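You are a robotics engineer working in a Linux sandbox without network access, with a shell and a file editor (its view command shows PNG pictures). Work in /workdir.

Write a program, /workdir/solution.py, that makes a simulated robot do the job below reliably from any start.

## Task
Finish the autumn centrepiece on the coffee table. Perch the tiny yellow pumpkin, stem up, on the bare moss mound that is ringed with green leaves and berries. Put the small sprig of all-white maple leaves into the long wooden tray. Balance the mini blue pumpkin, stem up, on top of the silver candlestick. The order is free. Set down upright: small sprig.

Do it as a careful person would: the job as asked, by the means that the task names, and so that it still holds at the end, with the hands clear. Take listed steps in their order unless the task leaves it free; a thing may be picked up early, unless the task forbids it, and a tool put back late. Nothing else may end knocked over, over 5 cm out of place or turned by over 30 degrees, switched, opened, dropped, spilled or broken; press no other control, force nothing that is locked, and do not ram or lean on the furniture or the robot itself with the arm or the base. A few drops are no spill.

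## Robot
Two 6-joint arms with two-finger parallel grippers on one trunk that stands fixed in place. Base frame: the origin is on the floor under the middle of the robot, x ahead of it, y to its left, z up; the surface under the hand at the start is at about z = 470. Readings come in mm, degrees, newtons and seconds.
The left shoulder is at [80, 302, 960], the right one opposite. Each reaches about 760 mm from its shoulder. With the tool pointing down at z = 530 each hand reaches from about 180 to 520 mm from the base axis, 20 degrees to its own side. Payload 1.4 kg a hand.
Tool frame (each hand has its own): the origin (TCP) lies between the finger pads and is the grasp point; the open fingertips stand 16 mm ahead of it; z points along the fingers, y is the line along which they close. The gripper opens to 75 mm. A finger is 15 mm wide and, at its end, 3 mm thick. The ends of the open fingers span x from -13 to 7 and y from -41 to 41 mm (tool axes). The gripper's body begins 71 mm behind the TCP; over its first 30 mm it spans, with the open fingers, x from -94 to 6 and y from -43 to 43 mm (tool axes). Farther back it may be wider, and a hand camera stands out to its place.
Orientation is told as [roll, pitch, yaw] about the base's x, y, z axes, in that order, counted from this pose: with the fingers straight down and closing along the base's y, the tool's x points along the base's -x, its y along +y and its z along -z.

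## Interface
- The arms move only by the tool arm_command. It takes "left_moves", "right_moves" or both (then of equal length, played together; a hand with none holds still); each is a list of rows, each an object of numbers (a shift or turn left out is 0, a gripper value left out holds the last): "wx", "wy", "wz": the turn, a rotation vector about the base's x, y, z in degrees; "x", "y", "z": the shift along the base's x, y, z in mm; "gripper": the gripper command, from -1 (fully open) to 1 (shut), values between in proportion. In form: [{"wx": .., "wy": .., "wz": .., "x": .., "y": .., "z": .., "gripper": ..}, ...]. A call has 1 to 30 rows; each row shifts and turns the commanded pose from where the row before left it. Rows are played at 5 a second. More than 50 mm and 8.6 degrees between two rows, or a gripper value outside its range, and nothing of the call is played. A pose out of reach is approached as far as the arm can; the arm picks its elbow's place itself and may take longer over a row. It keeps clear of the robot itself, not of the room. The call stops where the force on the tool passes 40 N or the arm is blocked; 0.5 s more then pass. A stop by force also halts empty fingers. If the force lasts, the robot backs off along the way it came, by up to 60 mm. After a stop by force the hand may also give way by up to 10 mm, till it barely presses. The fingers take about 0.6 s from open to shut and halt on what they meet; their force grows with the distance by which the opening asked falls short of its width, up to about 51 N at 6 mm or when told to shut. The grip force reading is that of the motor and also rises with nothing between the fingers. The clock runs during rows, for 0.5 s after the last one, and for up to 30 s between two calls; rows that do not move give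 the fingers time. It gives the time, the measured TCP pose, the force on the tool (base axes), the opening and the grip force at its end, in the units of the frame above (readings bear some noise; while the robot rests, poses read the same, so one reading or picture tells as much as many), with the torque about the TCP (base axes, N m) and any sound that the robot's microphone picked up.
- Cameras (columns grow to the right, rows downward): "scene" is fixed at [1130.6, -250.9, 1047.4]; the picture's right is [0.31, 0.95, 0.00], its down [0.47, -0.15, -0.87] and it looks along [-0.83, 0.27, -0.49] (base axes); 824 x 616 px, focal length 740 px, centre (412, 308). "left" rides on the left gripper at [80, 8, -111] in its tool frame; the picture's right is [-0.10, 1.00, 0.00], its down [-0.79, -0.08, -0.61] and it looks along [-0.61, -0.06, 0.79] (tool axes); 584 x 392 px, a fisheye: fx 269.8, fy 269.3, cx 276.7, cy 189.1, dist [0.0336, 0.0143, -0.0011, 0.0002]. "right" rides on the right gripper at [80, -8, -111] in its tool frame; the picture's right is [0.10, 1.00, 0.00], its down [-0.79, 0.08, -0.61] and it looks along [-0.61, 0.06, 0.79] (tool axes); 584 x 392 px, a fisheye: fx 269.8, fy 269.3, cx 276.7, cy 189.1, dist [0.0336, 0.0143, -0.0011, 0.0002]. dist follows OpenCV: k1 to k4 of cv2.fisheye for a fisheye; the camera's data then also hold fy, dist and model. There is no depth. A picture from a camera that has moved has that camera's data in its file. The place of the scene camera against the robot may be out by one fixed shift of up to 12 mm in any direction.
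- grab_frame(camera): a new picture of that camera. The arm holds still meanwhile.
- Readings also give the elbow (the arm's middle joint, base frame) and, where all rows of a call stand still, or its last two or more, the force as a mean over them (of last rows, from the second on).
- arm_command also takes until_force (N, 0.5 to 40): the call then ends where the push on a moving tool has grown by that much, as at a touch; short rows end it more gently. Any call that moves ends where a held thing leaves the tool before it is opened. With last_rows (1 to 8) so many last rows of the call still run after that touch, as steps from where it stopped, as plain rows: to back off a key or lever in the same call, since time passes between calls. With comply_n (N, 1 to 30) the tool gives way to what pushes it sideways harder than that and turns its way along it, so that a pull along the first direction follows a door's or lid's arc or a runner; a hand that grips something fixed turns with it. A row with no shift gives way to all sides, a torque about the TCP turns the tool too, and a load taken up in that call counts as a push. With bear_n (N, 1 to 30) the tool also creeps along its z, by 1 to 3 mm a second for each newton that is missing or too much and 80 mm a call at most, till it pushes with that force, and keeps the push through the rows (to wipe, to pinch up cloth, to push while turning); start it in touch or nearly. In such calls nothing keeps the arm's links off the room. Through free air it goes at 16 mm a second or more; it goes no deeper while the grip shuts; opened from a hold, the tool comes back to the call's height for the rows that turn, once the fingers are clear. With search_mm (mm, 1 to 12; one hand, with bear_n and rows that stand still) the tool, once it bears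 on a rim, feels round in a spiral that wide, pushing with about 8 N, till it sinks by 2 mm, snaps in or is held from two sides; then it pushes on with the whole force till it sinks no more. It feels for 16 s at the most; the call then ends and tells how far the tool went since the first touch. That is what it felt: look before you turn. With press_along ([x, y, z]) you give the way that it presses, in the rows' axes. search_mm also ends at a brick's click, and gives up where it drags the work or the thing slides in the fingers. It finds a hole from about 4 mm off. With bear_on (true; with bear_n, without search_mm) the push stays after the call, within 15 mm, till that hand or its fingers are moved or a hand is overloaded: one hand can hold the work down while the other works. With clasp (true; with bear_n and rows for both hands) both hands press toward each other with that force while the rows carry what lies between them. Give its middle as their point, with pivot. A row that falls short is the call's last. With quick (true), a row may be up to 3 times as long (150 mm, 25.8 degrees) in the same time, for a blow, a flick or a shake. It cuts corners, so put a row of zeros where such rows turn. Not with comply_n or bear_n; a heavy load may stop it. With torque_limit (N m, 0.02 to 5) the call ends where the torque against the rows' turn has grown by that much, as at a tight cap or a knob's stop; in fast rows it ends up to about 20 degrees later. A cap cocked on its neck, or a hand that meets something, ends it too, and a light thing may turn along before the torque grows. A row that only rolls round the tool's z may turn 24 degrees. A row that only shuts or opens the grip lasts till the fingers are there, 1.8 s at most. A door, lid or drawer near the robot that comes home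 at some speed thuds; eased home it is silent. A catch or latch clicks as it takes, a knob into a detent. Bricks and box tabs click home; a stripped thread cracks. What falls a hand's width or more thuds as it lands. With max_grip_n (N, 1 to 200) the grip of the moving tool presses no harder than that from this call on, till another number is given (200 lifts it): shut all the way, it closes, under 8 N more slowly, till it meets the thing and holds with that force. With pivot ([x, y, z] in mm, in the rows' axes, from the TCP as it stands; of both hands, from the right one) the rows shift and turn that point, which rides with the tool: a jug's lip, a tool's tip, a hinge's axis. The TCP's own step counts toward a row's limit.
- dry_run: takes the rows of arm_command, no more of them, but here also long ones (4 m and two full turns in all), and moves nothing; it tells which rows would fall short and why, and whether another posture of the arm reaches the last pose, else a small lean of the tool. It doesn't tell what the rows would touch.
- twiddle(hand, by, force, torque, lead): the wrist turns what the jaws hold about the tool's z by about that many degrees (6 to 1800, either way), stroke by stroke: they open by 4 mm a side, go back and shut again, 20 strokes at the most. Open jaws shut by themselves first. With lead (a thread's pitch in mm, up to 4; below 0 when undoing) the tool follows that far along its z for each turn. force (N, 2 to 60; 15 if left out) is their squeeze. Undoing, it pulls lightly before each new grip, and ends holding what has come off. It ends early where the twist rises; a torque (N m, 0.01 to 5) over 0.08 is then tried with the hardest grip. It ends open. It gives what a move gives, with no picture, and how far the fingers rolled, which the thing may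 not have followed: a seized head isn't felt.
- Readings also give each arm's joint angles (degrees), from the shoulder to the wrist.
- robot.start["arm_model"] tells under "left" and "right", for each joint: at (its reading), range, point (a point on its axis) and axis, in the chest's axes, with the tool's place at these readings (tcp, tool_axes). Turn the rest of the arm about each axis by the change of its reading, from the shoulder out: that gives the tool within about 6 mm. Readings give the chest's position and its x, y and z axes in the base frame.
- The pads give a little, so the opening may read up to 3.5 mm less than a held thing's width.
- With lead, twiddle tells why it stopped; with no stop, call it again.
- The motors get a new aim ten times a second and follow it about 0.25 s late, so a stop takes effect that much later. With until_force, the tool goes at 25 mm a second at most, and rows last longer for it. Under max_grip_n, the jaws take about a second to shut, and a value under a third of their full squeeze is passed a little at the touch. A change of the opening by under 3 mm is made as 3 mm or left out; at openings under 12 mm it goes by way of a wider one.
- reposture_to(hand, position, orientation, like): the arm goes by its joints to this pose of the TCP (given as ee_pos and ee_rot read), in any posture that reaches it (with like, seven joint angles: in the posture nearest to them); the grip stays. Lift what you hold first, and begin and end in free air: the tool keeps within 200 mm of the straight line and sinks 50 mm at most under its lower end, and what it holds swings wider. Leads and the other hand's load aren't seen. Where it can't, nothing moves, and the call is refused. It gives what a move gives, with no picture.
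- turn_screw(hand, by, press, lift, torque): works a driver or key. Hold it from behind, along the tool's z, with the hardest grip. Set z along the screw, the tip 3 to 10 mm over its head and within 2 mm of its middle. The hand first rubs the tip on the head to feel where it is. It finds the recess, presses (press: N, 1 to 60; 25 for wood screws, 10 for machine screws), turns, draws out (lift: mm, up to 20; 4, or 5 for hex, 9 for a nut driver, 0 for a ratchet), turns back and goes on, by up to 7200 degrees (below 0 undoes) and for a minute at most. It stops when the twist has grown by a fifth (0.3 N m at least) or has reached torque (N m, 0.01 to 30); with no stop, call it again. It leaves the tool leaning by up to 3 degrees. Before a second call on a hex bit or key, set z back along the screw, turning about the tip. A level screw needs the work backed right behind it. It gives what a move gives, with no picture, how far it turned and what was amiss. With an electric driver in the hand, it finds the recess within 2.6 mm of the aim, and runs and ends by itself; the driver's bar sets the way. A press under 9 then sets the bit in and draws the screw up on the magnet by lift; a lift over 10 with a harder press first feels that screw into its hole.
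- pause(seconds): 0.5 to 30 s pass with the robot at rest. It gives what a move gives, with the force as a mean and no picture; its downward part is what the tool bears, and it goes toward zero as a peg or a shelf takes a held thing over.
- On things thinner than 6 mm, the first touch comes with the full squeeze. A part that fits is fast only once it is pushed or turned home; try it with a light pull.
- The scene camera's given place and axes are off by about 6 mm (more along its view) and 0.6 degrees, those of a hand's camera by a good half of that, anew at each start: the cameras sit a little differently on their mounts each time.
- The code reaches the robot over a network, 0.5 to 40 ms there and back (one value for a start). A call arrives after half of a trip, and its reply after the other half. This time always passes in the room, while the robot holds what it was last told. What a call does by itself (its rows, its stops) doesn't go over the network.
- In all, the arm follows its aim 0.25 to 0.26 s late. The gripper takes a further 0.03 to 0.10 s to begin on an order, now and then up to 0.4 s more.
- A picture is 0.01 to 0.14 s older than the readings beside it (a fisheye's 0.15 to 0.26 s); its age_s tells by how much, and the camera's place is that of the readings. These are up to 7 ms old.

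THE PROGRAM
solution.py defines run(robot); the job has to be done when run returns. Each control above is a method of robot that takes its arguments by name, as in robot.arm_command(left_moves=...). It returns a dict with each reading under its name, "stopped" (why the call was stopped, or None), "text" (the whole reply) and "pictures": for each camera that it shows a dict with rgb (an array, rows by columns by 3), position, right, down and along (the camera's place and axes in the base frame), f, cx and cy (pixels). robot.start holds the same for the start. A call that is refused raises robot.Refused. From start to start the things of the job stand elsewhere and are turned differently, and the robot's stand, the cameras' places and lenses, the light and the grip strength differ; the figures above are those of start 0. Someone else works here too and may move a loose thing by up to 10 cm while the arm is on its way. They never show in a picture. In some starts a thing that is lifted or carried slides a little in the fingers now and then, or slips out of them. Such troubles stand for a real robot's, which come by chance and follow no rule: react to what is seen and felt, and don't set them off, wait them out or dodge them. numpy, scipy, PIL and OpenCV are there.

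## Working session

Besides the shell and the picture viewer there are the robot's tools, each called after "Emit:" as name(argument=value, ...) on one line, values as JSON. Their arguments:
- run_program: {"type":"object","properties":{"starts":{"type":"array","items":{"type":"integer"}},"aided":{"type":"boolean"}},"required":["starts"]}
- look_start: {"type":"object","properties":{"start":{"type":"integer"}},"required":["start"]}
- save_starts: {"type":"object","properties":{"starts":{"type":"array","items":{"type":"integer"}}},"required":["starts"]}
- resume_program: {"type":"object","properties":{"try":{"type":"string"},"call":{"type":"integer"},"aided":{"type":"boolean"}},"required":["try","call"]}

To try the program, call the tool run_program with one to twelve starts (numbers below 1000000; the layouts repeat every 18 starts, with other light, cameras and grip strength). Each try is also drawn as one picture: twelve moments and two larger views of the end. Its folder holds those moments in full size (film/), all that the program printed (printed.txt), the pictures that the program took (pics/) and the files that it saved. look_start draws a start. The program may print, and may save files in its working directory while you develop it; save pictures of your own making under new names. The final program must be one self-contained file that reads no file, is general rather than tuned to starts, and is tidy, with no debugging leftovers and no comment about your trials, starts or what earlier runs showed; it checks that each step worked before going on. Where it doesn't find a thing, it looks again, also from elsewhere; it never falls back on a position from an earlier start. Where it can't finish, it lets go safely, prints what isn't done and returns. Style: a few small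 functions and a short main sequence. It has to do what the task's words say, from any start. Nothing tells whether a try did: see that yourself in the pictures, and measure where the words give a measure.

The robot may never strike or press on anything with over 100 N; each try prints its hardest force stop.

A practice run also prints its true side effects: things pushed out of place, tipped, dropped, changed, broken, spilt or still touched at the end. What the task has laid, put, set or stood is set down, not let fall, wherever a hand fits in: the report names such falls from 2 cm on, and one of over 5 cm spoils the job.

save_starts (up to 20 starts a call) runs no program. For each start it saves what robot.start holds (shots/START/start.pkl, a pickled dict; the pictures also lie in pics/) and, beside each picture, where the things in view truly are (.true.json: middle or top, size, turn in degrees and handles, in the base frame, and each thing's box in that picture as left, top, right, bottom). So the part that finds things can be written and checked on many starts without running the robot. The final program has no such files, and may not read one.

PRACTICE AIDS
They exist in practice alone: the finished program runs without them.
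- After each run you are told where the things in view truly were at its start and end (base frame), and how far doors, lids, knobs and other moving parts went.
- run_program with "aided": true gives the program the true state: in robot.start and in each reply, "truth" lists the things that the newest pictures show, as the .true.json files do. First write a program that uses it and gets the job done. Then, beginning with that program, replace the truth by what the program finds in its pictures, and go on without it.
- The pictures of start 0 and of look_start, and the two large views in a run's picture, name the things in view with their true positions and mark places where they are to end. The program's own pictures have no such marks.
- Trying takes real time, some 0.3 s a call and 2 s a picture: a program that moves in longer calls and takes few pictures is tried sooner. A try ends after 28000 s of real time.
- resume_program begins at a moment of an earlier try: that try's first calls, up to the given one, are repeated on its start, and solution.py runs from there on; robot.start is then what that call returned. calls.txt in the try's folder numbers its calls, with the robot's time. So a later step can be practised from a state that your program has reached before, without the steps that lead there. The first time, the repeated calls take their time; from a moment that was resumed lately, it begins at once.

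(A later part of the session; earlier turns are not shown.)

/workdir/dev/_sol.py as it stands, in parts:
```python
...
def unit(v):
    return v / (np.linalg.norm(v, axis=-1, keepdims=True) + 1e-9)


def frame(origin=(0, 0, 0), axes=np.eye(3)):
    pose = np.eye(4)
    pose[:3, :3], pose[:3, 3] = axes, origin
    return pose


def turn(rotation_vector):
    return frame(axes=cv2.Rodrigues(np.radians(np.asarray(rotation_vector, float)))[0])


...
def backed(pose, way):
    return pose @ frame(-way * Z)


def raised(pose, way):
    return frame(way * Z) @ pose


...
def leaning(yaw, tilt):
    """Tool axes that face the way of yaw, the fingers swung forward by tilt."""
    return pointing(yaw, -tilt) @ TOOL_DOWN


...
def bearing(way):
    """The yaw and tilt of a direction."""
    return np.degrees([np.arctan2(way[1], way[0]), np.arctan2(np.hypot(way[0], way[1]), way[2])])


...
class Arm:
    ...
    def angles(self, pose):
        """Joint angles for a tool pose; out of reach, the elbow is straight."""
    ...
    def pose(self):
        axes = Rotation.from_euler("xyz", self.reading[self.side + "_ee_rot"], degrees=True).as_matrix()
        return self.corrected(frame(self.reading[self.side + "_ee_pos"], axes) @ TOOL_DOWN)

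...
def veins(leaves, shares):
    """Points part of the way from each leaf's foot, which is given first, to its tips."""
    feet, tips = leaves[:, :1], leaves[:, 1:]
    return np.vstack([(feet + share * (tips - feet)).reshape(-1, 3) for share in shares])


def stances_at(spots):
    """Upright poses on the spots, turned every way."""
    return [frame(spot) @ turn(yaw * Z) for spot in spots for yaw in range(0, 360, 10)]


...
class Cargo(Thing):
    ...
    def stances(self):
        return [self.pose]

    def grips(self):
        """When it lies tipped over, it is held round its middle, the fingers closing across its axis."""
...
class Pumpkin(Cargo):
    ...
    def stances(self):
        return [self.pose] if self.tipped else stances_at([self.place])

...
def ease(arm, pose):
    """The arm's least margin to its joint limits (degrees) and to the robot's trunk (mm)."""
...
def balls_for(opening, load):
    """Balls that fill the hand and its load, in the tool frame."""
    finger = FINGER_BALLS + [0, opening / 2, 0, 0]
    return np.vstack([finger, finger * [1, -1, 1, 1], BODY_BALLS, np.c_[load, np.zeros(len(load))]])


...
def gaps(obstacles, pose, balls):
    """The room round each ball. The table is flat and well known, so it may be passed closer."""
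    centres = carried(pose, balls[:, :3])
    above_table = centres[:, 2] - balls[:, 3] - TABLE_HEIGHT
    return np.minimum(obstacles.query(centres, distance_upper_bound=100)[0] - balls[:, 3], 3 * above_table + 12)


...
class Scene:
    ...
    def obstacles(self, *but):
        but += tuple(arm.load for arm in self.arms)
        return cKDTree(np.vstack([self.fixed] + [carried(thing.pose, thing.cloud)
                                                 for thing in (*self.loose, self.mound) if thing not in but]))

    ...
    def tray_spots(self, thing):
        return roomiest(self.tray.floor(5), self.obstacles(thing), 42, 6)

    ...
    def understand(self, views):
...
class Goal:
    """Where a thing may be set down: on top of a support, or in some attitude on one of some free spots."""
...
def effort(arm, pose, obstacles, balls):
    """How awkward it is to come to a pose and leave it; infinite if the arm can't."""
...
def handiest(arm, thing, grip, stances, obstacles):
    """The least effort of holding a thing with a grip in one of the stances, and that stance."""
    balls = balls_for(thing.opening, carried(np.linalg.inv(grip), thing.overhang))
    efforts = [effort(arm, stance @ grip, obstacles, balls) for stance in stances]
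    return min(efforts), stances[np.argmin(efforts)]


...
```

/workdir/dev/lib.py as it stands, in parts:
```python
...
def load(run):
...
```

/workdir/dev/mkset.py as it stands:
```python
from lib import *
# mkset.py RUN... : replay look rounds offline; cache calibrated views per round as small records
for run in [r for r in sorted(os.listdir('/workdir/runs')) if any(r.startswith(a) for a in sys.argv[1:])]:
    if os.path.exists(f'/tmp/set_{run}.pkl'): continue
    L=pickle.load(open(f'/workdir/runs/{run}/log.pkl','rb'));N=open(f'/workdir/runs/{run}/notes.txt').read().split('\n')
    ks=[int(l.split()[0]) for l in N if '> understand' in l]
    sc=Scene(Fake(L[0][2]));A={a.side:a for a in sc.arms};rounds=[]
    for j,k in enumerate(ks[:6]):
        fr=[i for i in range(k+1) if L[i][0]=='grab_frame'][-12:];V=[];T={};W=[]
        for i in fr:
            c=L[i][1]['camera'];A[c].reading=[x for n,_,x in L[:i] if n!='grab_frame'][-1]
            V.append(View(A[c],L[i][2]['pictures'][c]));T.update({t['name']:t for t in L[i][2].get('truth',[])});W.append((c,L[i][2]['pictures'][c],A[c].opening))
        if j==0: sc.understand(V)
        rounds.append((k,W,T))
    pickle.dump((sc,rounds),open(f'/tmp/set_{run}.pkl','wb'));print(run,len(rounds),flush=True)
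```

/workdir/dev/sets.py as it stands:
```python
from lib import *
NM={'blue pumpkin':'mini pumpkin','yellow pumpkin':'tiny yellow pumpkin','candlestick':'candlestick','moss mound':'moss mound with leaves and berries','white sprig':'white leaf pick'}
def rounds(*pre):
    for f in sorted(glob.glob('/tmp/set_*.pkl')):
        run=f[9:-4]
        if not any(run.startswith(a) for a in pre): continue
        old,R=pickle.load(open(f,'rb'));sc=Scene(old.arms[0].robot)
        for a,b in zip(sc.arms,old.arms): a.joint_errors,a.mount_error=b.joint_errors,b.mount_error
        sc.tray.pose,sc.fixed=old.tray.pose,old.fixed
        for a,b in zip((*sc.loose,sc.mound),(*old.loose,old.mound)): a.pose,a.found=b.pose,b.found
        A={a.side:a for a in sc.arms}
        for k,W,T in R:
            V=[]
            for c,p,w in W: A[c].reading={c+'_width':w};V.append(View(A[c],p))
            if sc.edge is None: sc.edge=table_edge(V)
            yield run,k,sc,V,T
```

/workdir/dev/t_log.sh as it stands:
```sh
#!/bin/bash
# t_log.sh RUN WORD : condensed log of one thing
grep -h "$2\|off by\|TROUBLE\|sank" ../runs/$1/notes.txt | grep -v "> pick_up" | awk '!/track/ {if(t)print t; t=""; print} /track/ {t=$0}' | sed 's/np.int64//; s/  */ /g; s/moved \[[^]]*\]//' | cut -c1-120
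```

```bash
cd /workdir/dev; sed -i 's/ks\[:6\]/ks[:4]/' mkset.py; (python mkset.py 020_start118 020_start121 & python mkset.py 020_start113; wait); cat > t_why.py <<'E'
from sets import *
for run,k,sc,V,T in rounds('020_start118'):
    if k<50: continue
    sc.understand(V);th=sc.sprig;ob=sc.obstacles(th);print(th.place,bearing(th.pose[:3,0]),[t.place for t in sc.loose],sc.edge)
    G=Goal(spots=sc.tray_spots(th))
    for arm in sc.arms:
        for g,_ in th.grips():
            p=th.pose@g;b=balls_for(th.opening,th.overhang[:0]);gp=gaps(ob,p,b)
            print(arm.side,arm.angles(p).round(),[round(ease(arm,q)) for q in (p,backed(p,70),raised(p,55))],round(gp.min()),'%.0f'%handiest(arm,th,g,[th.pose],ob)[0],'%.0f'%handiest(arm,th,g,G.stances(),ob)[0])
    break
E
python t_why.py
```

```text
020_start118 4
020_start113 4
020_start121 4
[244.6 176.3 470.6] [78. 90.] [array([244.6, 176.3, 470.6]), array([349.1, 285.8, 469.8]), array([ 337.7, -105.2,  469.8]), array([ 345.2, -283.7,  471. ])] 135
left [ -31.   86.  132.  -74.   -5. -119.] [-5, -3, -5] 238 inf 22
left [-51.  74. 129. -59.   3.  42.] [-60, -60, -60] 238 inf 15
left [ -44.   76.  131.  -53.   11. -132.] [-18, -23, -18] 243 inf 15
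left [-58.  70. 119. -32.  14.  33.] [-48, -58, -48] 243 inf 15
left [ -53.   69.  123.  -24.   22. -145.] [-31, -39, -31] 238 inf 9
left [-62.  73. 104.  -4.  22.  25.] [-33, -53, -34] 238 inf 15
left [ -59.   70.  109.    7.   28. -158.] [-44, -51, -44] 237 inf 1
left [-64.  81.  84.  23.  27.  17.] [-6, -36, -17] 237 inf 21
left [ -62.   78.   90.   36.   31. -170.] [-56, -61, -56] 238 inf 1
left [-64.  95.  60.  51.  30.   8.] [-3, -23, 2] 237 inf 30
left [-64.  91.  66.  65.  31. 180.] [-66, -62, -66] 195 inf 1
left [-64. 118.  18.  86.  31.  -0.] [-4, -20, 6] 149 inf 49
right [ 76. 108.   0.  69. -20. -10.] [-20, -20, -20] 238 inf 9
right [ 74.  87.  45.  45. -20. 168.] [-54, -57, -54] 238 inf 4
right [ 75.  92.  33.  36. -16. -15.] [-43, -57, -43] 243 inf 4
right [ 72.  77.  71.  12. -16. 162.] [-48, -50, -48] 243 inf 8
right [ 74.  79.  65.   2. -11. -20.] [-50, -59, -50] 238 inf 1
right [ 69.  76.  86. -16. -10. 156.] [-42, -44, -42] 238 inf 10
right [ 72.  76.  83. -26.  -5. -24.] [-53, -70, -54] 237 inf 1
right [ 66.  81.  93. -42.  -2. 151.] [-37, -38, -37] 237 inf 17
right [ 69.  79.  92. -52.   3. -26.] [-32, -70, -56] 238 inf 3
right [ 62.  91.  92. -63.   8. 149.] [-35, -34, -35] 237 inf 26
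right [ 65.  88.  94. -76.  13. -26.] [-34, -4, -44] 195 inf 3
right [ 59. 103.  83. -79.  19. 150.] [-36, -33, -36] 149 inf 41
```

```bash
cd /workdir/dev; cat > t_reach.py <<'E'
from sets import *
run,k,sc,V,T=next(rounds('020_start118'));sc.understand(V)
ob=cKDTree(np.zeros((1,3)));xs=[170,190,210,230,250,270,300,400,450,480,510];ys=[0,60,120,180,240,300,360,420,480,540]
def ok(th,stances): return any(handiest(a,th,g,stances,ob)[0]<np.inf for a in sc.arms for g,_ in th.grips())
w=sys.argv[1]
print(w,ys)
for x in xs:
    if w=='sprig': print(x,[sum(ok(sc.sprig,[frame([x,y,470])@turn(yaw*Z)]) for yaw in range(0,360,30)) for y in ys])
    else: print(x,[''.join('.#'[ok(sc.blue,stances_at([[x,y,z]])[::2])] for z in (470,610)) for y in ys])
E
python t_reach.py sprig > /tmp/o1 & python t_reach.py p > /tmp/o2; wait; cat /tmp/o1 /tmp/o2; python - <<'E'
from sets import *
import json
S=sorted(glob.glob('/workdir/shots/*/'),key=lambda s:int(s.split('/')[-2]))
print(len(S))
seen={}
for s in S:
    n=int(s.split('/')[-2]);T={}
    for f in glob.glob(s+'pics/*.true.json')+glob.glob(s+'*.true.json'):
        j=json.load(open(f));T.update({t['name']:t for t in (j if isinstance(j,list) else j.get('things',[]))})
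    if n%18 not in seen and T: seen[n%18]=T
for n,T in sorted(seen.items()): print(n,[(np.array(T[k]['centre'][:2]).astype(int).tolist()) if k in T else None for k in NM.values()])
E
```

```text
sprig [0, 60, 120, 180, 240, 300, 360, 420, 480, 540]
170 [6, 6, 6, 6, 7, 7, 9, 10, 12, 12]
190 [7, 7, 7, 7, 7, 9, 9, 10, 12, 12]
210 [8, 7, 7, 7, 9, 9, 9, 10, 12, 12]
230 [8, 8, 8, 9, 9, 9, 9, 10, 12, 12]
250 [9, 9, 9, 9, 10, 10, 10, 10, 12, 12]
270 [10, 10, 10, 10, 10, 10, 11, 12, 12, 12]
300 [12, 12, 11, 12, 12, 12, 12, 12, 12, 12]
400 [12, 12, 12, 12, 12, 12, 12, 12, 12, 12]
450 [10, 9, 11, 12, 12, 12, 12, 12, 12, 9]
480 [9, 9, 9, 10, 12, 12, 11, 10, 9, 8]
510 [9, 8, 8, 9, 9, 9, 9, 9, 8, 7]
p [0, 60, 120, 180, 240, 300, 360, 420, 480, 540]
170 ['#.', '#.', '#.', '#.', '#.', '#.', '#.', '#.', '##', '##']
190 ['#.', '#.', '#.', '#.', '#.', '#.', '#.', '#.', '##', '##']
210 ['##', '##', '##', '##', '##', '#.', '#.', '##', '##', '##']
230 ['##', '##', '##', '##', '##', '##', '##', '##', '##', '##']
250 ['##', '##', '##', '##', '##', '##', '##', '##', '##', '##']
270 ['##', '##', '##', '##', '##', '##', '##', '##', '##', '##']
300 ['##', '##', '##', '##', '##', '##', '##', '##', '##', '##']
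400 ['##', '##', '##', '##', '##', '##', '##', '##', '##', '##']
450 ['##', '##', '##', '##', '##', '##', '##', '##', '##', '##']
480 ['##', '##', '##', '##', '##', '##', '##', '##', '##', '##']
510 ['##', '##', '##', '##', '##', '##', '##', '##', '##', '##']
36
0 [[299, 9], [322, 397], [291, -251], [463, 269], [293, 188]]
1 [[411, -27], [307, 287], [347, -208], [579, 272], [388, 111]]
2 [[422, -177], [456, 236], [332, -339], [579, 108], [358, -64]]
3 [[285, 33], [429, 395], [399, 51], [579, 401], [341, 257]]
4 [[384, -27], [396, 319], [409, -269], [615, 219], [421, 130]]
5 [[294, -264], [356, -103], [302, -459], [529, 32], [252, -124]]
6 [[456, -82], [366, 237], [333, -184], [634, 169], [337, 71]]
7 [[362, 38], [429, 336], [433, -166], [629, 308], [338, 189]]
8 [[369, -263], [365, 165], [247, -286], [529, 29], [346, -132]]
9 [[408, 32], [383, 289], [388, -247], [679, 218], [416, 172]]
10 [[345, -105], [359, 284], [351, -283], [612, 219], [335, 149]]
11 [[301, 167], [256, 435], [298, -43], [529, 433], [296, 324]]
12 [[337, -103], [390, 307], [327, -321], [546, 219], [344, 37]]
13 [[333, -90], [383, 394], [410, -220], [616, 269], [367, 41]]
14 [[299, -287], [268, 26], [345, -427], [579, 20], [326, -161]]
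15 [[453, -110], [333, 208], [412, -214], [629, 295], [438, 255]]
16 [[353, 173], [245, 372], [237, 25], [529, 414], [344, 351]]
17 [[277, 132], [297, 446], [297, 16], [579, 396], [329, 314]]
```

```bash
cd /workdir/dev; cat > t_reach2.py <<'E'
from sets import *
run,k,sc,V,T=next(rounds('020_start118'));sc.understand(V);th=sc.sprig
ob=cKDTree(np.zeros((1,3)));xs=[190,210,230,250,270,300,450,480,510];ys=[0,120,240,360,480]
G0=[g for g,_ in th.grips()]
def rolled(r):
    ax=unit(np.cross(th.PINCH_NORMAL,Z));return [frame(th.PINCH)@turn(r*ax)@frame(-th.PINCH)@g for g in G0]
leaves=cKDTree(veins(th.LEAVES,np.linspace(0,1,9))+470*Z)
dome=[]
for yaw in range(0,360,15):
    for t in (-44,-37,-30,44,51,57):
        g=frame(20*Z)@leaning(yaw,t)@frame([2,0,-8]);r=min(gaps(leaves,frame(470*Z)@backed(g,w),balls_for(o,np.empty((0,3)))).min() for w,o in((0,47),(0,63),(20,63),(40,63)))
        if r>5: dome.append(g);print((yaw,t,round(r)),end='') if sys.argv[1]=='d' else 0
S={'r':[('roll+12',rolled(12)),('roll-12',rolled(-12))],'d':[('dome',dome),('roll20',rolled(20))]}[sys.argv[1]]
b=balls_for(44,np.empty((0,3)))
def ok(G,p): return any(effort(a,p@g,ob,b)<np.inf for a in sc.arms for g in G)
print()
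for x in xs:
    bad=[[yaw for yaw in range(0,360,30) if not ok(G0,frame([x,y,470])@turn(yaw*Z))] for y in ys]
    print(x,[len(b_) for b_ in bad],*[(n,[sum(not ok(G,frame([x,y,470])@turn(yaw*Z)) for yaw in b_) for y,b_ in zip(ys,bad)]) for n,G in S],bad[1])
E
python t_reach2.py r > /tmp/o1 & python t_reach2.py d > /tmp/o2; wait; cat /tmp/o1 /tmp/o2; python -c "
import pickle;s=pickle.load(open('/workdir/shots/0/start.pkl','rb'));print([j['range'] for j in s['arm_model']['left']['joints']] if 'joints' in s['arm_model']['left'] else s['arm_model']['left'])"
```

```text
190 [5, 5, 5, 3, 0] ('roll+12', [5, 5, 4, 3, 0]) ('roll-12', [4, 4, 3, 2, 0]) [0, 30, 60, 90, 330]
210 [4, 5, 3, 3, 0] ('roll+12', [4, 4, 3, 3, 0]) ('roll-12', [4, 4, 2, 2, 0]) [0, 30, 60, 90, 330]
230 [4, 4, 3, 3, 0] ('roll+12', [4, 3, 3, 3, 0]) ('roll-12', [3, 3, 2, 1, 0]) [0, 30, 60, 90]
250 [3, 3, 2, 2, 0] ('roll+12', [1, 0, 1, 0, 0]) ('roll-12', [2, 2, 2, 1, 0]) [0, 30, 60]
270 [2, 2, 2, 1, 0] ('roll+12', [0, 0, 0, 0, 0]) ('roll-12', [1, 2, 1, 0, 0]) [30, 60]
300 [0, 1, 0, 0, 0] ('roll+12', [0, 0, 0, 0, 0]) ('roll-12', [0, 1, 0, 0, 0]) [60]
450 [2, 1, 0, 0, 0] ('roll+12', [1, 0, 0, 0, 0]) ('roll-12', [2, 1, 0, 0, 0]) [240]
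480 [3, 3, 0, 1, 3] ('roll+12', [3, 0, 0, 0, 0]) ('roll-12', [2, 3, 0, 1, 3]) [180, 210, 240]
510 [3, 4, 3, 3, 4] ('roll+12', [3, 2, 0, 0, 3]) ('roll-12', [3, 4, 3, 3, 4]) [150, 180, 210, 240]
(0, -44, 8)(15, -44, 6)(90, -44, 8)(105, -44, 10)(105, -37, 6)(120, -44, 14)(120, -37, 10)(120, -30, 5)(135, -44, 15)(135, -37, 5)(240, -44, 11)(255, -44, 22)(255, -37, 14)(255, -30, 7)(270, -44, 19)(270, -37, 16)(270, -30, 10)(285, -44, 11)(285, -37, 8)
190 [5, 5, 5, 3, 0] ('dome', [1, 0, 0, 0, 0]) ('roll20', [5, 4, 4, 3, 0]) [0, 30, 60, 90, 330]
210 [4, 5, 3, 3, 0] ('dome', [1, 0, 0, 0, 0]) ('roll20', [3, 4, 2, 2, 0]) [0, 30, 60, 90, 330]
230 [4, 4, 3, 3, 0] ('dome', [1, 0, 0, 0, 0]) ('roll20', [1, 0, 0, 0, 0]) [0, 30, 60, 90]
250 [3, 3, 2, 2, 0] ('dome', [1, 0, 0, 0, 0]) ('roll20', [0, 0, 0, 0, 0]) [0, 30, 60]
270 [2, 2, 2, 1, 0] ('dome', [0, 0, 0, 0, 0]) ('roll20', [0, 0, 0, 0, 0]) [30, 60]
300 [0, 1, 0, 0, 0] ('dome', [0, 0, 0, 0, 0]) ('roll20', [0, 0, 0, 0, 0]) [60]
450 [2, 1, 0, 0, 0] ('dome', [2, 1, 0, 0, 0]) ('roll20', [0, 0, 0, 0, 0]) [240]
480 [3, 3, 0, 1, 3] ('dome', [3, 1, 0, 1, 1]) ('roll20', [2, 0, 0, 0, 0]) [180, 210, 240]
510 [3, 4, 3, 3, 4] ('dome', [3, 3, 1, 1, 3]) ('roll20', [3, 0, 0, 0, 0]) [150, 180, 210, 240]
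{'at': [-4.57, 31.54, 0.0, 97.48, 50.1, 89.77, -5.14], 'range': [[-148.0, 173.0], [-88.0, 118.0], [0.0, 0.0], [2.0, 175.0], [-88.0, 88.0], [2.0, 178.0], [-118.0, 118.0]], 'point': [[60.0, 300.0, -40.9], [79.9, 301.6, 0.0], [79.9, 301.6, 0.0], [217.6, 312.6, 225.0], [445.0, 330.8, 117.4], [485.5, 334.0, 44.0], [446.7, 330.8, 8.1]], 'axis': [[0.0, 0.0, -1.0], [-0.0797, 0.9968, 0.0], [0.0, 0.0, 0.0], [-0.0797, 0.9968, 0.0], [-0.0797, 0.9968, 0.0], [0.9967, 0.0797, 0.0153], [-0.0156, 0.0028, 0.9999]], 'slides': [False, False, False, False, False, False, False], 'tcp': [404.7, 330.8, -123.6], 'tool_axes': [[-0.9998, 0.0099, -0.0156], [0.0099, 0.9999, -0.0027], [0.0156, -0.0028, -0.9999]]}
```

```bash
cd /workdir/dev; ./t_log.sh 020_start121 "blue\|sprig" | sed -n '/INJECT/,$p' | grep -v "off by [5-9]\.\|blue pumpkin True \[32\|INJECT" | head -48; echo; ./t_log.sh 020_start113 "sprig" | sed -n '/INJECT/,$p' | grep -v "off by [5-9]\.\|sank\|pumpkin" | head -12; cat ../runs/020*/notes.txt | grep "off by.*tolerance" | awk '{print $4}' | sort -n | tr '\n' ' '
```

```text
41 off by 268.9 {} 33
41 TROUBLE set_down the white sprig slipped out of the fingers
69 white sprig True [441.7 -34.5 505.9] 0.49 TIPPED [12. 90.]
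69 planned white sprig right [(19)] RELAY TIPPED
80 track white sprig [437.6 -37. 510.5]  m 0.52 err [-62.9 -15. 49.5] tilt 61 w 62.9
97 sank [ 2.3 1.4 -4.7 0.3 -0.1 0.1] foot [351.5 101.1 510.6] [3.0, 5.1, -1.8] [54.2 91.2 53. -7.2 -0.8 1.5]
128 white sprig True [352. 95.1 504.9] 0.66 TIPPED [ 42. 105.]
128 planned white sprig left [(2)] direct TIPPED
136 track white sprig [357.4 94. 510.5]  m 0.54 err [-42.5 -48.5 78.5] tilt 107 w 63.1
138 track white sprig [357.3 93.1 511.9]  m 0.32 err [-38.7 -50.4 76.9] tilt 101 w 63.2
159 sank [-0.3 0.4 -3. -0.8 -0.2 0.1] foot [357.3 150.3 489.5] [-2.3, 2.6, 4.7] [-16.9 89.5 107.1 -68.3 -29.6 31.5]
190 white sprig True [326.6 187.3 468.9] 0.75
204 off by 229.1 {} 32
204 TROUBLE set_down the yellow pumpkin slipped out of the fingers
233 white sprig True [326. 186.1 470.5] 0.75
258 sank [ 2.8 0.1 -8.5 -0.3 -0.3 -0.2] foot [621.8 255.7 546.7] [0.5, -0.2, -0.1] [ -1.7 86.6 45.2 5.5 -15. 25.7]
262 planned blue pumpkin right [(12)] direct 
277 track blue pumpkin [319.3 -98.2 495.4]  m 0.76 err [-10.7 -7.2 1.4] tilt 0 w 55.6
278 off by 15.6 {} 17
278 TROUBLE set_down the blue pumpkin slipped out of the fingers
306 white sprig True [326.5 188.5 469. ] 0.79
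306 blue pumpkin True [438.7 165.2 503.4] 0.87 TIPPED [111.9 108.5]
306 planned blue pumpkin left [(11)] direct TIPPED
331 track blue pumpkin [269. 19.7 487. ]  m 0.67 err [10. 3.7 21. ] tilt 66 w 55.9
337 sank [-2.1 0.6 -4.4 -0.7 0.5 0.2] foot [266.4 20.2 482.1] [4.1, -0.8, -2.9] [-34.1 100.9 50. 32. -33.2 -61.3]
368 white sprig True [324.9 185.6 468.8] 0.77
368 blue pumpkin True [266.7 33.1 494.5] 0.83 TIPPED [-137.1 78.9]
368 planned blue pumpkin right [(20)] direct TIPPED
382 track blue pumpkin [265.9 29.5 517.8]  m 0.60 err [12.9 12.5 33.8] tilt 68 w 55.6
384 off by 23.0 {} 27
385 track blue pumpkin [291. -76.3 539.4]  m 0.60 err [ -8. -19.3 8.4] tilt 13 w 55.5
386 off by 54.8 {'tolerance': 12} 7
386 TROUBLE set_down the right arm did not get where it was sent
388 off by 75.0 {} 10
388 TROUBLE back_off the right arm did not get where it was sent
413 white sprig True [324.6 184.7 470.1] 0.77
413 blue pumpkin True [291. -76.3 539.4] 0.60 TIPPED [115.1 24.3]
441 white sprig True [325. 186.9 468.9] 0.77
441 blue pumpkin True [291. -76.3 539.4] 0.60 TIPPED [115.1 24.3]
469 white sprig True [324.9 185.6 468.7] 0.74
469 blue pumpkin True [291. -76.3 539.4] 0.60 TIPPED [115.1 24.3]
497 white sprig True [324.1 184.2 471.4] 0.73
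497 blue pumpkin True [291. -76.3 539.4] 0.60 TIPPED [115.1 24.3]
525 white sprig True [325.1 187. 468.5] 0.74
525 blue pumpkin True [291. -76.3 539.4] 0.60 TIPPED [115.1 24.3]
528 TROUBLE set_down there is no free way for the right arm

43 INJECT white sprig 10 28
44 off by 179.8 {} 27
44 TROUBLE set_down the white sprig slipped out of the fingers
72 white sprig True [ 287.8 -142.8 478.9] 0.49
72 planned white sprig right [(13)] direct 
82 track white sprig [ 293.9 -126.8 481.5]  m 0.60 err [30.5 30.7 52.5] tilt 68 w 44.0
86 TROUBLE pick_up the fingers missed the white sprig
114 white sprig True [ 282.9 -154.1 481.8] 0.46
114 planned white sprig right [(15)] direct 
118 track white sprig [ 282.9 -154.1 481.8]  m 0.53 err [19.5 3.4 52.8] tilt 68 w 44.0
118 TROUBLE pick_up the white sprig is not where it should be
145 white sprig True [ 285.1 -145.5 483.5] 0.44
5.2 5.8 5.9 6.0 6.4 6.5 7.0 7.4 10.0 54.8 
```

```bash
cd /workdir; ls; wc -l src/*; cat dev/mk.sh; cat src/a_geometry.py src/b_arm.py src/c_view.py
```

```text
dev
pics
runs
shots
solution.py
src
start0
  115 src/a_geometry.py
  127 src/b_arm.py
  136 src/c_view.py
  304 src/d_things.py
   49 src/e_calib.py
   77 src/f_routes.py
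  134 src/g_scene.py
   77 src/h_plan.py
  117 src/i_job.py
 1136 total
#!/bin/bash
cd /workdir; cat src/*.py "$@" > solution.py; python -c "import ast;ast.parse(open('solution.py').read())"
"""Finish the autumn centrepiece: white sprig into the tray, yellow pumpkin onto the
moss mound, blue pumpkin onto the candlestick.

The hand cameras are first calibrated on the fingers and the tray. Each thing is then
found by its colour, measured by its outline, carried on a route that is checked
against everything seen, and set down under the camera's eye.
Lengths are in mm, angles in degrees, poses are 4 x 4 matrices in the base frame.
"""
from itertools import product

import cv2
import numpy as np
from scipy.ndimage import map_coordinates
from scipy.spatial import cKDTree
from scipy.spatial.transform import Rotation


class Trouble(Exception):
    """A step did not work out."""


# ---------------------------------------------------------------- geometry

X, Y, Z = np.eye(3)
TOOL_DOWN = np.diag([-1.0, 1.0, -1.0, 1.0])


def unit(v):
    return v / (np.linalg.norm(v, axis=-1, keepdims=True) + 1e-9)


def frame(origin=(0, 0, 0), axes=np.eye(3)):
    pose = np.eye(4)
    pose[:3, :3], pose[:3, 3] = axes, origin
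    return pose


def turn(rotation_vector):
    return frame(axes=cv2.Rodrigues(np.radians(np.asarray(rotation_vector, float)))[0])


def carried(pose, points):
    return np.asarray(points) @ pose[:3, :3].T + pose[:3, 3]


def nudged(pose, change):
    """The pose shifted by change[:3] and turned about its origin by change[3:]."""
    return frame(pose[:3, 3] + change[:3], turn(change[3:])[:3, :3] @ pose[:3, :3])


def backed(pose, way):
    return pose @ frame(-way * Z)


def raised(pose, way):
    return frame(way * Z) @ pose


def upright(pose):
    return frame(pose[:3, 3]) @ turn(bearing(pose[:3, 0])[0] * Z)


def change_between(start, end):
    rotation = Rotation.from_matrix(end[:3, :3] @ start[:3, :3].T)
    return np.r_[end[:3, 3] - start[:3, 3], rotation.as_rotvec(degrees=True)]


def distance(start, end):
    return np.linalg.norm(end[:3, 3] - start[:3, 3])


def line(start, end, step):
    """Poses along the straight way from start to end, without the start."""
    change = change_between(start, end)
    count = int(max(distance(start, end) / step, np.linalg.norm(change[3:]) / 7)) + 1
    return [nudged(start, change * (k + 1) / count) for k in range(count)]


def leaning(yaw, tilt):
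    """Tool axes that face the way of yaw, the fingers swung forward by tilt."""
    return pointing(yaw, -tilt) @ TOOL_DOWN


def pointing(yaw, tilt):
    """Axes whose z is tilted from upright toward the way of yaw."""
    return turn(yaw * Z) @ turn(tilt * Y)


def bearing(way):
    """The yaw and tilt of a direction."""
    return np.degrees([np.arctan2(way[1], way[0]), np.arctan2(np.hypot(way[0], way[1]), way[2])])


def ring(radius, height, count=12):
    angle = np.arange(count) * 2 * np.pi / count
    return np.c_[radius * np.cos(angle), radius * np.sin(angle), np.full(count, height)]


def lathe(profile, count=12):
    return np.vstack([ring(radius, height, count) for radius, height in profile])


def lattice(*ranges):
    return np.stack(np.meshgrid(*ranges, indexing="ij"), -1).reshape(-1, len(ranges))


def silhouette(points, eye):
    """40 points on the outline of a convex body as seen from eye, the upper half first, and the way outward."""
    ahead = unit(points.mean(0) - eye)
    side = unit(np.cross(ahead, Z))
    outward = ring(1, 0, 40) @ np.array([side, np.cross(side, ahead), ahead])
    rays = (points - eye) / ((points - eye) @ ahead)[:, None]
    return points[np.argmax(rays @ outward.T, axis=0)], outward


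# ---------------------------------------------------------------- arms

UPPER_ARM, FOREARM, FOREARM_KINK, WRIST_LINK = 264.0, 252.2, 13.76, 74.0
WRIST_TO_TCP = np.array([44.0, 0.0, 166.3])
WRIST_SAG = 0.8
JOINT_PLAY = np.array([0.25, 0.75, 0.25, 0.25, 0.3, 0.3])
FULL_OPENING = 75.0


class Arm:
    """One arm. Its poses are true ones: the readings with the joint errors taken out."""

    def __init__(self, robot, side):
        self.robot, self.side, self.reading = robot, side, robot.start
        self.sign = 1 if side == "left" else -1
        self.base = np.array([60.0, 300.0 * self.sign, robot.start["chest position"][2]])
        self.joint_errors, self.lead = np.zeros(6), np.zeros(6)
        ahead = unit(np.array([-0.609, -0.060 * self.sign, 0.791]))
        right = unit(np.array([-0.097 * self.sign, 0.995, 0.0]))
        axes = np.array([right, np.cross(ahead, right), ahead]).T
        self.mount = frame([80.5, 7.8 * self.sign, -110.8], axes)
        self.mount_error = np.zeros(3)
        rgb = robot.start["pictures"][side]["rgb"].astype(np.float32)
        self.grey = (rgb[335:365, 230:340].mean((0, 1)) + rgb[300:320, 190:370].mean((0, 1))) / 2
        self.load, self.hold = None, None

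    def angles(self, pose):
        """Joint angles for a tool pose; out of reach, the elbow is straight."""
        cross = pose[:3, 3] - pose[:3, :3] @ WRIST_TO_TCP - self.base
        swing = np.degrees(np.arctan2(cross[1], cross[0]))
        tool = turn(-swing * Z)[:3, :3] @ pose[:3, :3]
        tilt = np.arctan2(tool[0, 2], -tool[2, 2])
        out = np.hypot(cross[0], cross[1]) - 20 - WRIST_LINK * np.sin(tilt)
        up = cross[2] + WRIST_LINK * np.cos(tilt)
        cosine = (out ** 2 + up ** 2 - UPPER_ARM ** 2 - FOREARM ** 2) / (2 * UPPER_ARM * FOREARM)
        elbow = np.arccos(np.clip(cosine, -1, 1))
        shoulder = np.arctan2(out, up) - np.arctan2(FOREARM * np.sin(elbow), UPPER_ARM + FOREARM * np.cos(elbow))
        front = np.array([np.cos(tilt), 0, np.sin(tilt)]) @ tool
        pitch = np.pi - tilt - shoulder - elbow - np.radians(FOREARM_KINK)
        return np.r_[swing, np.degrees([shoulder, elbow, pitch, np.arcsin(tool[1, 2]), np.arctan2(front[1], -front[0])])]

    def linkage(self, angles):
        """Tool pose for joint angles, and a point on each joint's axis."""
        axes = [Z, Y, Y, Y, -X, Z]
        links = [20 * X, UPPER_ARM * Z, FOREARM * Z, WRIST_LINK * Z, 0 * Z, WRIST_TO_TCP]
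        pose, points = frame(self.base), []
        for axis, angle, link in zip(axes, angles + [0, 0, 0, FOREARM_KINK, 0, 0], links):
            points.append(pose[:3, 3])
            pose = pose @ turn(angle * axis) @ frame(link)
        return pose, np.array(points)

    def errors(self, angles):
        """By how much the true joint angles exceed the read ones."""
        return self.joint_errors + [0, 0, 0, WRIST_SAG * np.sin(np.radians(angles[1:4].sum() + FOREARM_KINK)), 0, 0]

    def corrected(self, pose):
        """The true pose for a read one."""
        angles = self.angles(pose)
        return self.linkage(angles + self.errors(angles))[0]

    @property
    def pose(self):
        axes = Rotation.from_euler("xyz", self.reading[self.side + "_ee_rot"], degrees=True).as_matrix()
        return self.corrected(frame(self.reading[self.side + "_ee_pos"], axes) @ TOOL_DOWN)

    @property
    def opening(self):
        return self.reading[self.side + "_width"]

    def command(self, rows, **options):
        for first in range(0, len(rows), 30):
            try:
                self.reading = self.robot.arm_command(**{self.side + "_moves": rows[first:first + 30]}, **options)
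            except self.robot.Refused as refusal:
                raise Trouble(f"a move of the {self.side} arm was refused: {refusal}")
            stopped = self.reading["stopped"] or ""
            if self.load and (self.opening < self.load.width / 2 or "left the tool" in stopped):
                thing, self.load = self.load, None
                raise Trouble(f"the {thing.name} slipped out of the fingers")
            if stopped:
                raise Trouble(f"the {self.side} arm was stopped: {stopped}")

    def follow(self, poses, tolerance=25):
        """Go through the poses and come to rest. Each joint's aim leads it by the play that friction gives it."""
        path = [self.angles(pose) for pose in [self.pose, *poses]]
        leads = [self.lead]
        for before, after in zip(path, path[1:]):
            leads.append(np.clip(leads[-1] + 4 * JOINT_PLAY * (after - before), -JOINT_PLAY, JOINT_PLAY))
        aims = [self.linkage(angles - self.errors(angles) + lead)[0] for angles, lead in zip(path, leads)]
        aims = aims[:1] + [pose for a, b in zip(aims, aims[1:]) for pose in line(a, b, 40)]
        self.command([dict(zip(("x", "y", "z", "wx", "wy", "wz"), change_between(a, b).tolist()))
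                      for a, b in zip(aims, aims[1:])] + [{}])
        self.lead = np.clip(path[-1] + leads[-1] - self.angles(self.pose), -JOINT_PLAY, JOINT_PLAY)
        if distance(self.pose, poses[-1]) > tolerance:
            raise Trouble(f"the {self.side} arm did not get where it was sent")

    def move(self, target, step):
        self.follow(line(self.pose, target, step), tolerance=12)

    def edge_to(self, target):
        """Work off in small steps what a move has left."""
        for _ in range(5):
            if distance(self.pose, target) > 2:
                self.move(nudged(self.pose, change_between(self.pose, target) / 2), step=2)

    def touch_down(self, target):
        """Sink in small steps, keeping over the target, until the load stands and holds the hand up.

        The higher above the target, the clearer that has to be felt. Then stop pressing.
        """
        held_up = 0
        while held_up < np.clip(1.5 + (self.pose - target)[2, 3] / 2, 2, 4.5):
            before = self.pose
            if before[2, 3] < target[2, 3] - 20:
                raise Trouble(f"the {self.load.name} met nothing to stand on")
            step = change_between(before, target) * [0.4, 0.4, 0, 0.4, 0.4, 0.4] - [0, 0, 2, 0, 0, 0]
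            self.follow([nudged(before, step)])
            held_up = max(held_up + 1.8 - (before - self.pose)[2, 3], 0)
        self.command([{"z": held_up + 2}])

    def grip(self, opening, force=20):
        self.command([{"gripper": 1 - 2 * opening / FULL_OPENING}, {}], max_grip_n=force)

    def look(self):
        return View(self, self.robot.grab_frame(camera=self.side)["pictures"][self.side])


# ---------------------------------------------------------------- pictures

# log(green / red), log(green / blue) and log(brightness), all against the grey gripper
COLOURS = {
    "table": (-0.29, -0.03, -0.9), "sheen": (-0.16, -0.03, -0.2), "wood": (-0.10, 0.16, 0.3),
    "cone": (-0.26, 0.21, -0.35), "moss": (0.01, 0.30, 0.1), "pale": (-0.02, 0.02, 0.6),
    "green": (0.12, 0.14, 1.0), "blue": (0.42, -0.17, 0.2), "yellow": (-0.10, 0.54, 0.85),
}
FINGER = np.array([[5, 0, 16], [-4, 0, 16], [7, 2, 13], [7, 0, -65], [7, 27, -65], [-60, 0, -65], [-60, 25, -65]])
PALM = lattice([-94, 8], np.linspace(-65, 65, 5), [-125, -62])


def sample(image, pixels):
    return map_coordinates(image, [pixels[..., 1], pixels[..., 0]], order=1, mode="nearest")


class View:
    """A picture of a hand camera: where it was taken, its colours and what the hand hides."""

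    def __init__(self, arm, picture):
        self.arm, self.lens = arm, picture
        axes = np.array([picture["right"], picture["down"], picture["along"]]).T
        self.read_pose = frame(picture["position"], axes) @ np.linalg.inv(arm.mount)
        self.settle()
        rgb = picture["rgb"].astype(np.float32)
        self.rgb = cv2.GaussianBlur(rgb, (0, 0), 0.8) / arm.grey
        self.colours = self.classify(rgb * arm.grey.mean() / arm.grey, arm.grey.mean())
        self.free = np.zeros(rgb.shape[:2], np.uint8)
        cv2.circle(self.free, (round(picture["cx"]), round(picture["cy"])), 290, 1, -1)
        self.free[:3], self.free[:, :3] = 0, 0
        finger = FINGER + Y * arm.opening / 2
        for part in (PALM, finger, finger * [1, -1, 1]):
            self.hide(carried(self.hand, part))

    @staticmethod
    def classify(rgb, grey):
        """For each named colour, a map of how likely each pixel is to be of it."""
        red, green, blue = cv2.split(np.log(cv2.GaussianBlur(rgb, (0, 0), 1.5) + 6))
        shade = np.dstack([green - red, green - blue, green - np.log(grey + 6)])
        misfit = np.array([np.square((shade - c) / [0.05, 0.05, 0.6]).sum(2) for c in COLOURS.values()], np.float32)
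        likeness = np.exp((misfit.min(0) - misfit) / 2)
        return dict(zip(COLOURS, likeness / likeness.sum(0)))

    def hide(self, points):
        """Leave out the part of the picture that a convex body covers."""
        outline = cv2.convexHull(np.int32(self.project(points)))
        cv2.fillConvexPoly(self.free, outline, 0)
        cv2.polylines(self.free, [outline], True, 0, 7)

    def settle(self):
        """Work out where hand and camera were, by the arm's present calibration."""
        self.hand = self.arm.corrected(self.read_pose)
        self.camera = self.hand @ frame(self.arm.mount_error) @ self.arm.mount

    def project(self, points):
        camera, lens = self.camera, self.lens
        ray = (points - camera[:3, 3]) @ camera[:3, :3]
        off_axis = np.hypot(ray[..., 0], ray[..., 1]) + 1e-9
        angle = np.arctan2(off_axis, ray[..., 2])
        scale = angle * np.polyval([*lens["dist"][::-1], 1], angle ** 2) / off_axis
        return ray[..., :2] * scale[..., None] * [lens["f"], lens["fy"]] + [lens["cx"], lens["cy"]]

    def value(self, image, pixels):
        column, row = np.moveaxis(np.clip(pixels + 0.5, 0, np.array(image.shape[::-1]) - 1).astype(int), -1, 0)
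        return image[row, column]


def colour_share(views, colours, points):
    """How much of the given colours the views show at each group of points (groups, points, 3)."""
    shown, seen = 0.0, 0.0
    for view in views:
        pixels = view.project(points)
        free = view.value(view.free, pixels)
        shown += (view.value(sum(view.colours[c] for c in colours), pixels) * free).mean(-1)
        seen += free.mean(-1)
    return shown / (seen + 0.1)


def edge_shifts(image, pixels, normals, reach):
    """How far along its normal each pixel has an edge, and how strong that is.

    A one-channel image has to fall outward there; in a colour image any step counts.
    """
    steps = np.arange(-reach - 1.5, reach + 1.6, 0.5)
    spots = pixels[:, None] + steps[:, None] * normals[:, None]
    sideways = (normals[:, ::-1] * [1.5, -1.5])[:, None]
    profiles = np.array([sum(sample(channel, spots + k * sideways) for k in (-1, 0, 1)) / 3
                         for channel in cv2.split(image)])
    drops = profiles[..., :-6] - profiles[..., 6:]
    strength = drops[0] if len(drops) == 1 else np.linalg.norm(drops, axis=0)
    shifts = steps[3:-3]
    best = np.argmax(strength * np.exp(-0.5 * (shifts / (1.2 * reach)) ** 2), axis=1)
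    return shifts[best], np.maximum(strength[np.arange(len(best)), best], 0)


def fit(outlines, start, spread, reaches, guess=None):
    """Adjust parameters until a model's outlines lie on the edges in the pictures.

    outlines(x) lists (image, mask, pixels, normals). Returns the parameters and the share
    of the visible outline that found its edge.
    """
    start, spread = np.asarray(start, float), np.asarray(spread, float)
    x = start if guess is None else guess
    for reach in reaches:
        parts = outlines(x)
        pixels, normals = (np.vstack([part[k] for part in parts]) for k in (2, 3))
        seen = np.concatenate([sample(mask, p) for _, mask, p, _ in parts]) > 0
        shifts, strength = np.hstack([edge_shifts(image, p, n, reach) for image, _, p, n in parts])
        if seen.sum() < 8:
            return start, 0.0
        trust = seen * np.minimum(strength / (np.median(strength[seen]) + 1e-6), 1)
        slopes = np.array([((np.vstack([part[2] for part in outlines(x + step)]) - pixels) * normals).sum(1) / 0.05
                           for step in np.diag(spread * 0.05)]).T
        step = np.zeros(len(x))
        for _ in range(8):
            weighted = slopes.T * trust / (1 + ((shifts - slopes @ step) / (0.25 * reach)) ** 2)
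            step = np.linalg.solve(weighted @ slopes + np.eye(len(x)), weighted @ shifts + (start - x) / spread)
        x = x + step * spread
    return x, np.mean(abs(shifts - slopes @ step)[seen] < 1.5)


def traced(view, image, points, outward, mask=None):
    """One entry for fit: an outline in space as it lies in a view."""
    pixels = view.project(points)
    ahead = unit(points - view.camera[:3, 3])
    along = view.project(points + np.cross(ahead, outward)) - pixels
    return image, view.free if mask is None else mask, pixels, unit(along[:, ::-1] * [1, -1])


def traced_edge(view, image, start, end, outward, count, mask=None):
    """The same for a straight edge; outward tells roughly which side is outside."""
    points = np.linspace(start, end, 2 * count + 1)[1::2]
    across = unit(np.cross(points - view.camera[:3, 3], end - start))
    return traced(view, image, points, across * np.sign(across @ outward)[:, None], mask)
```

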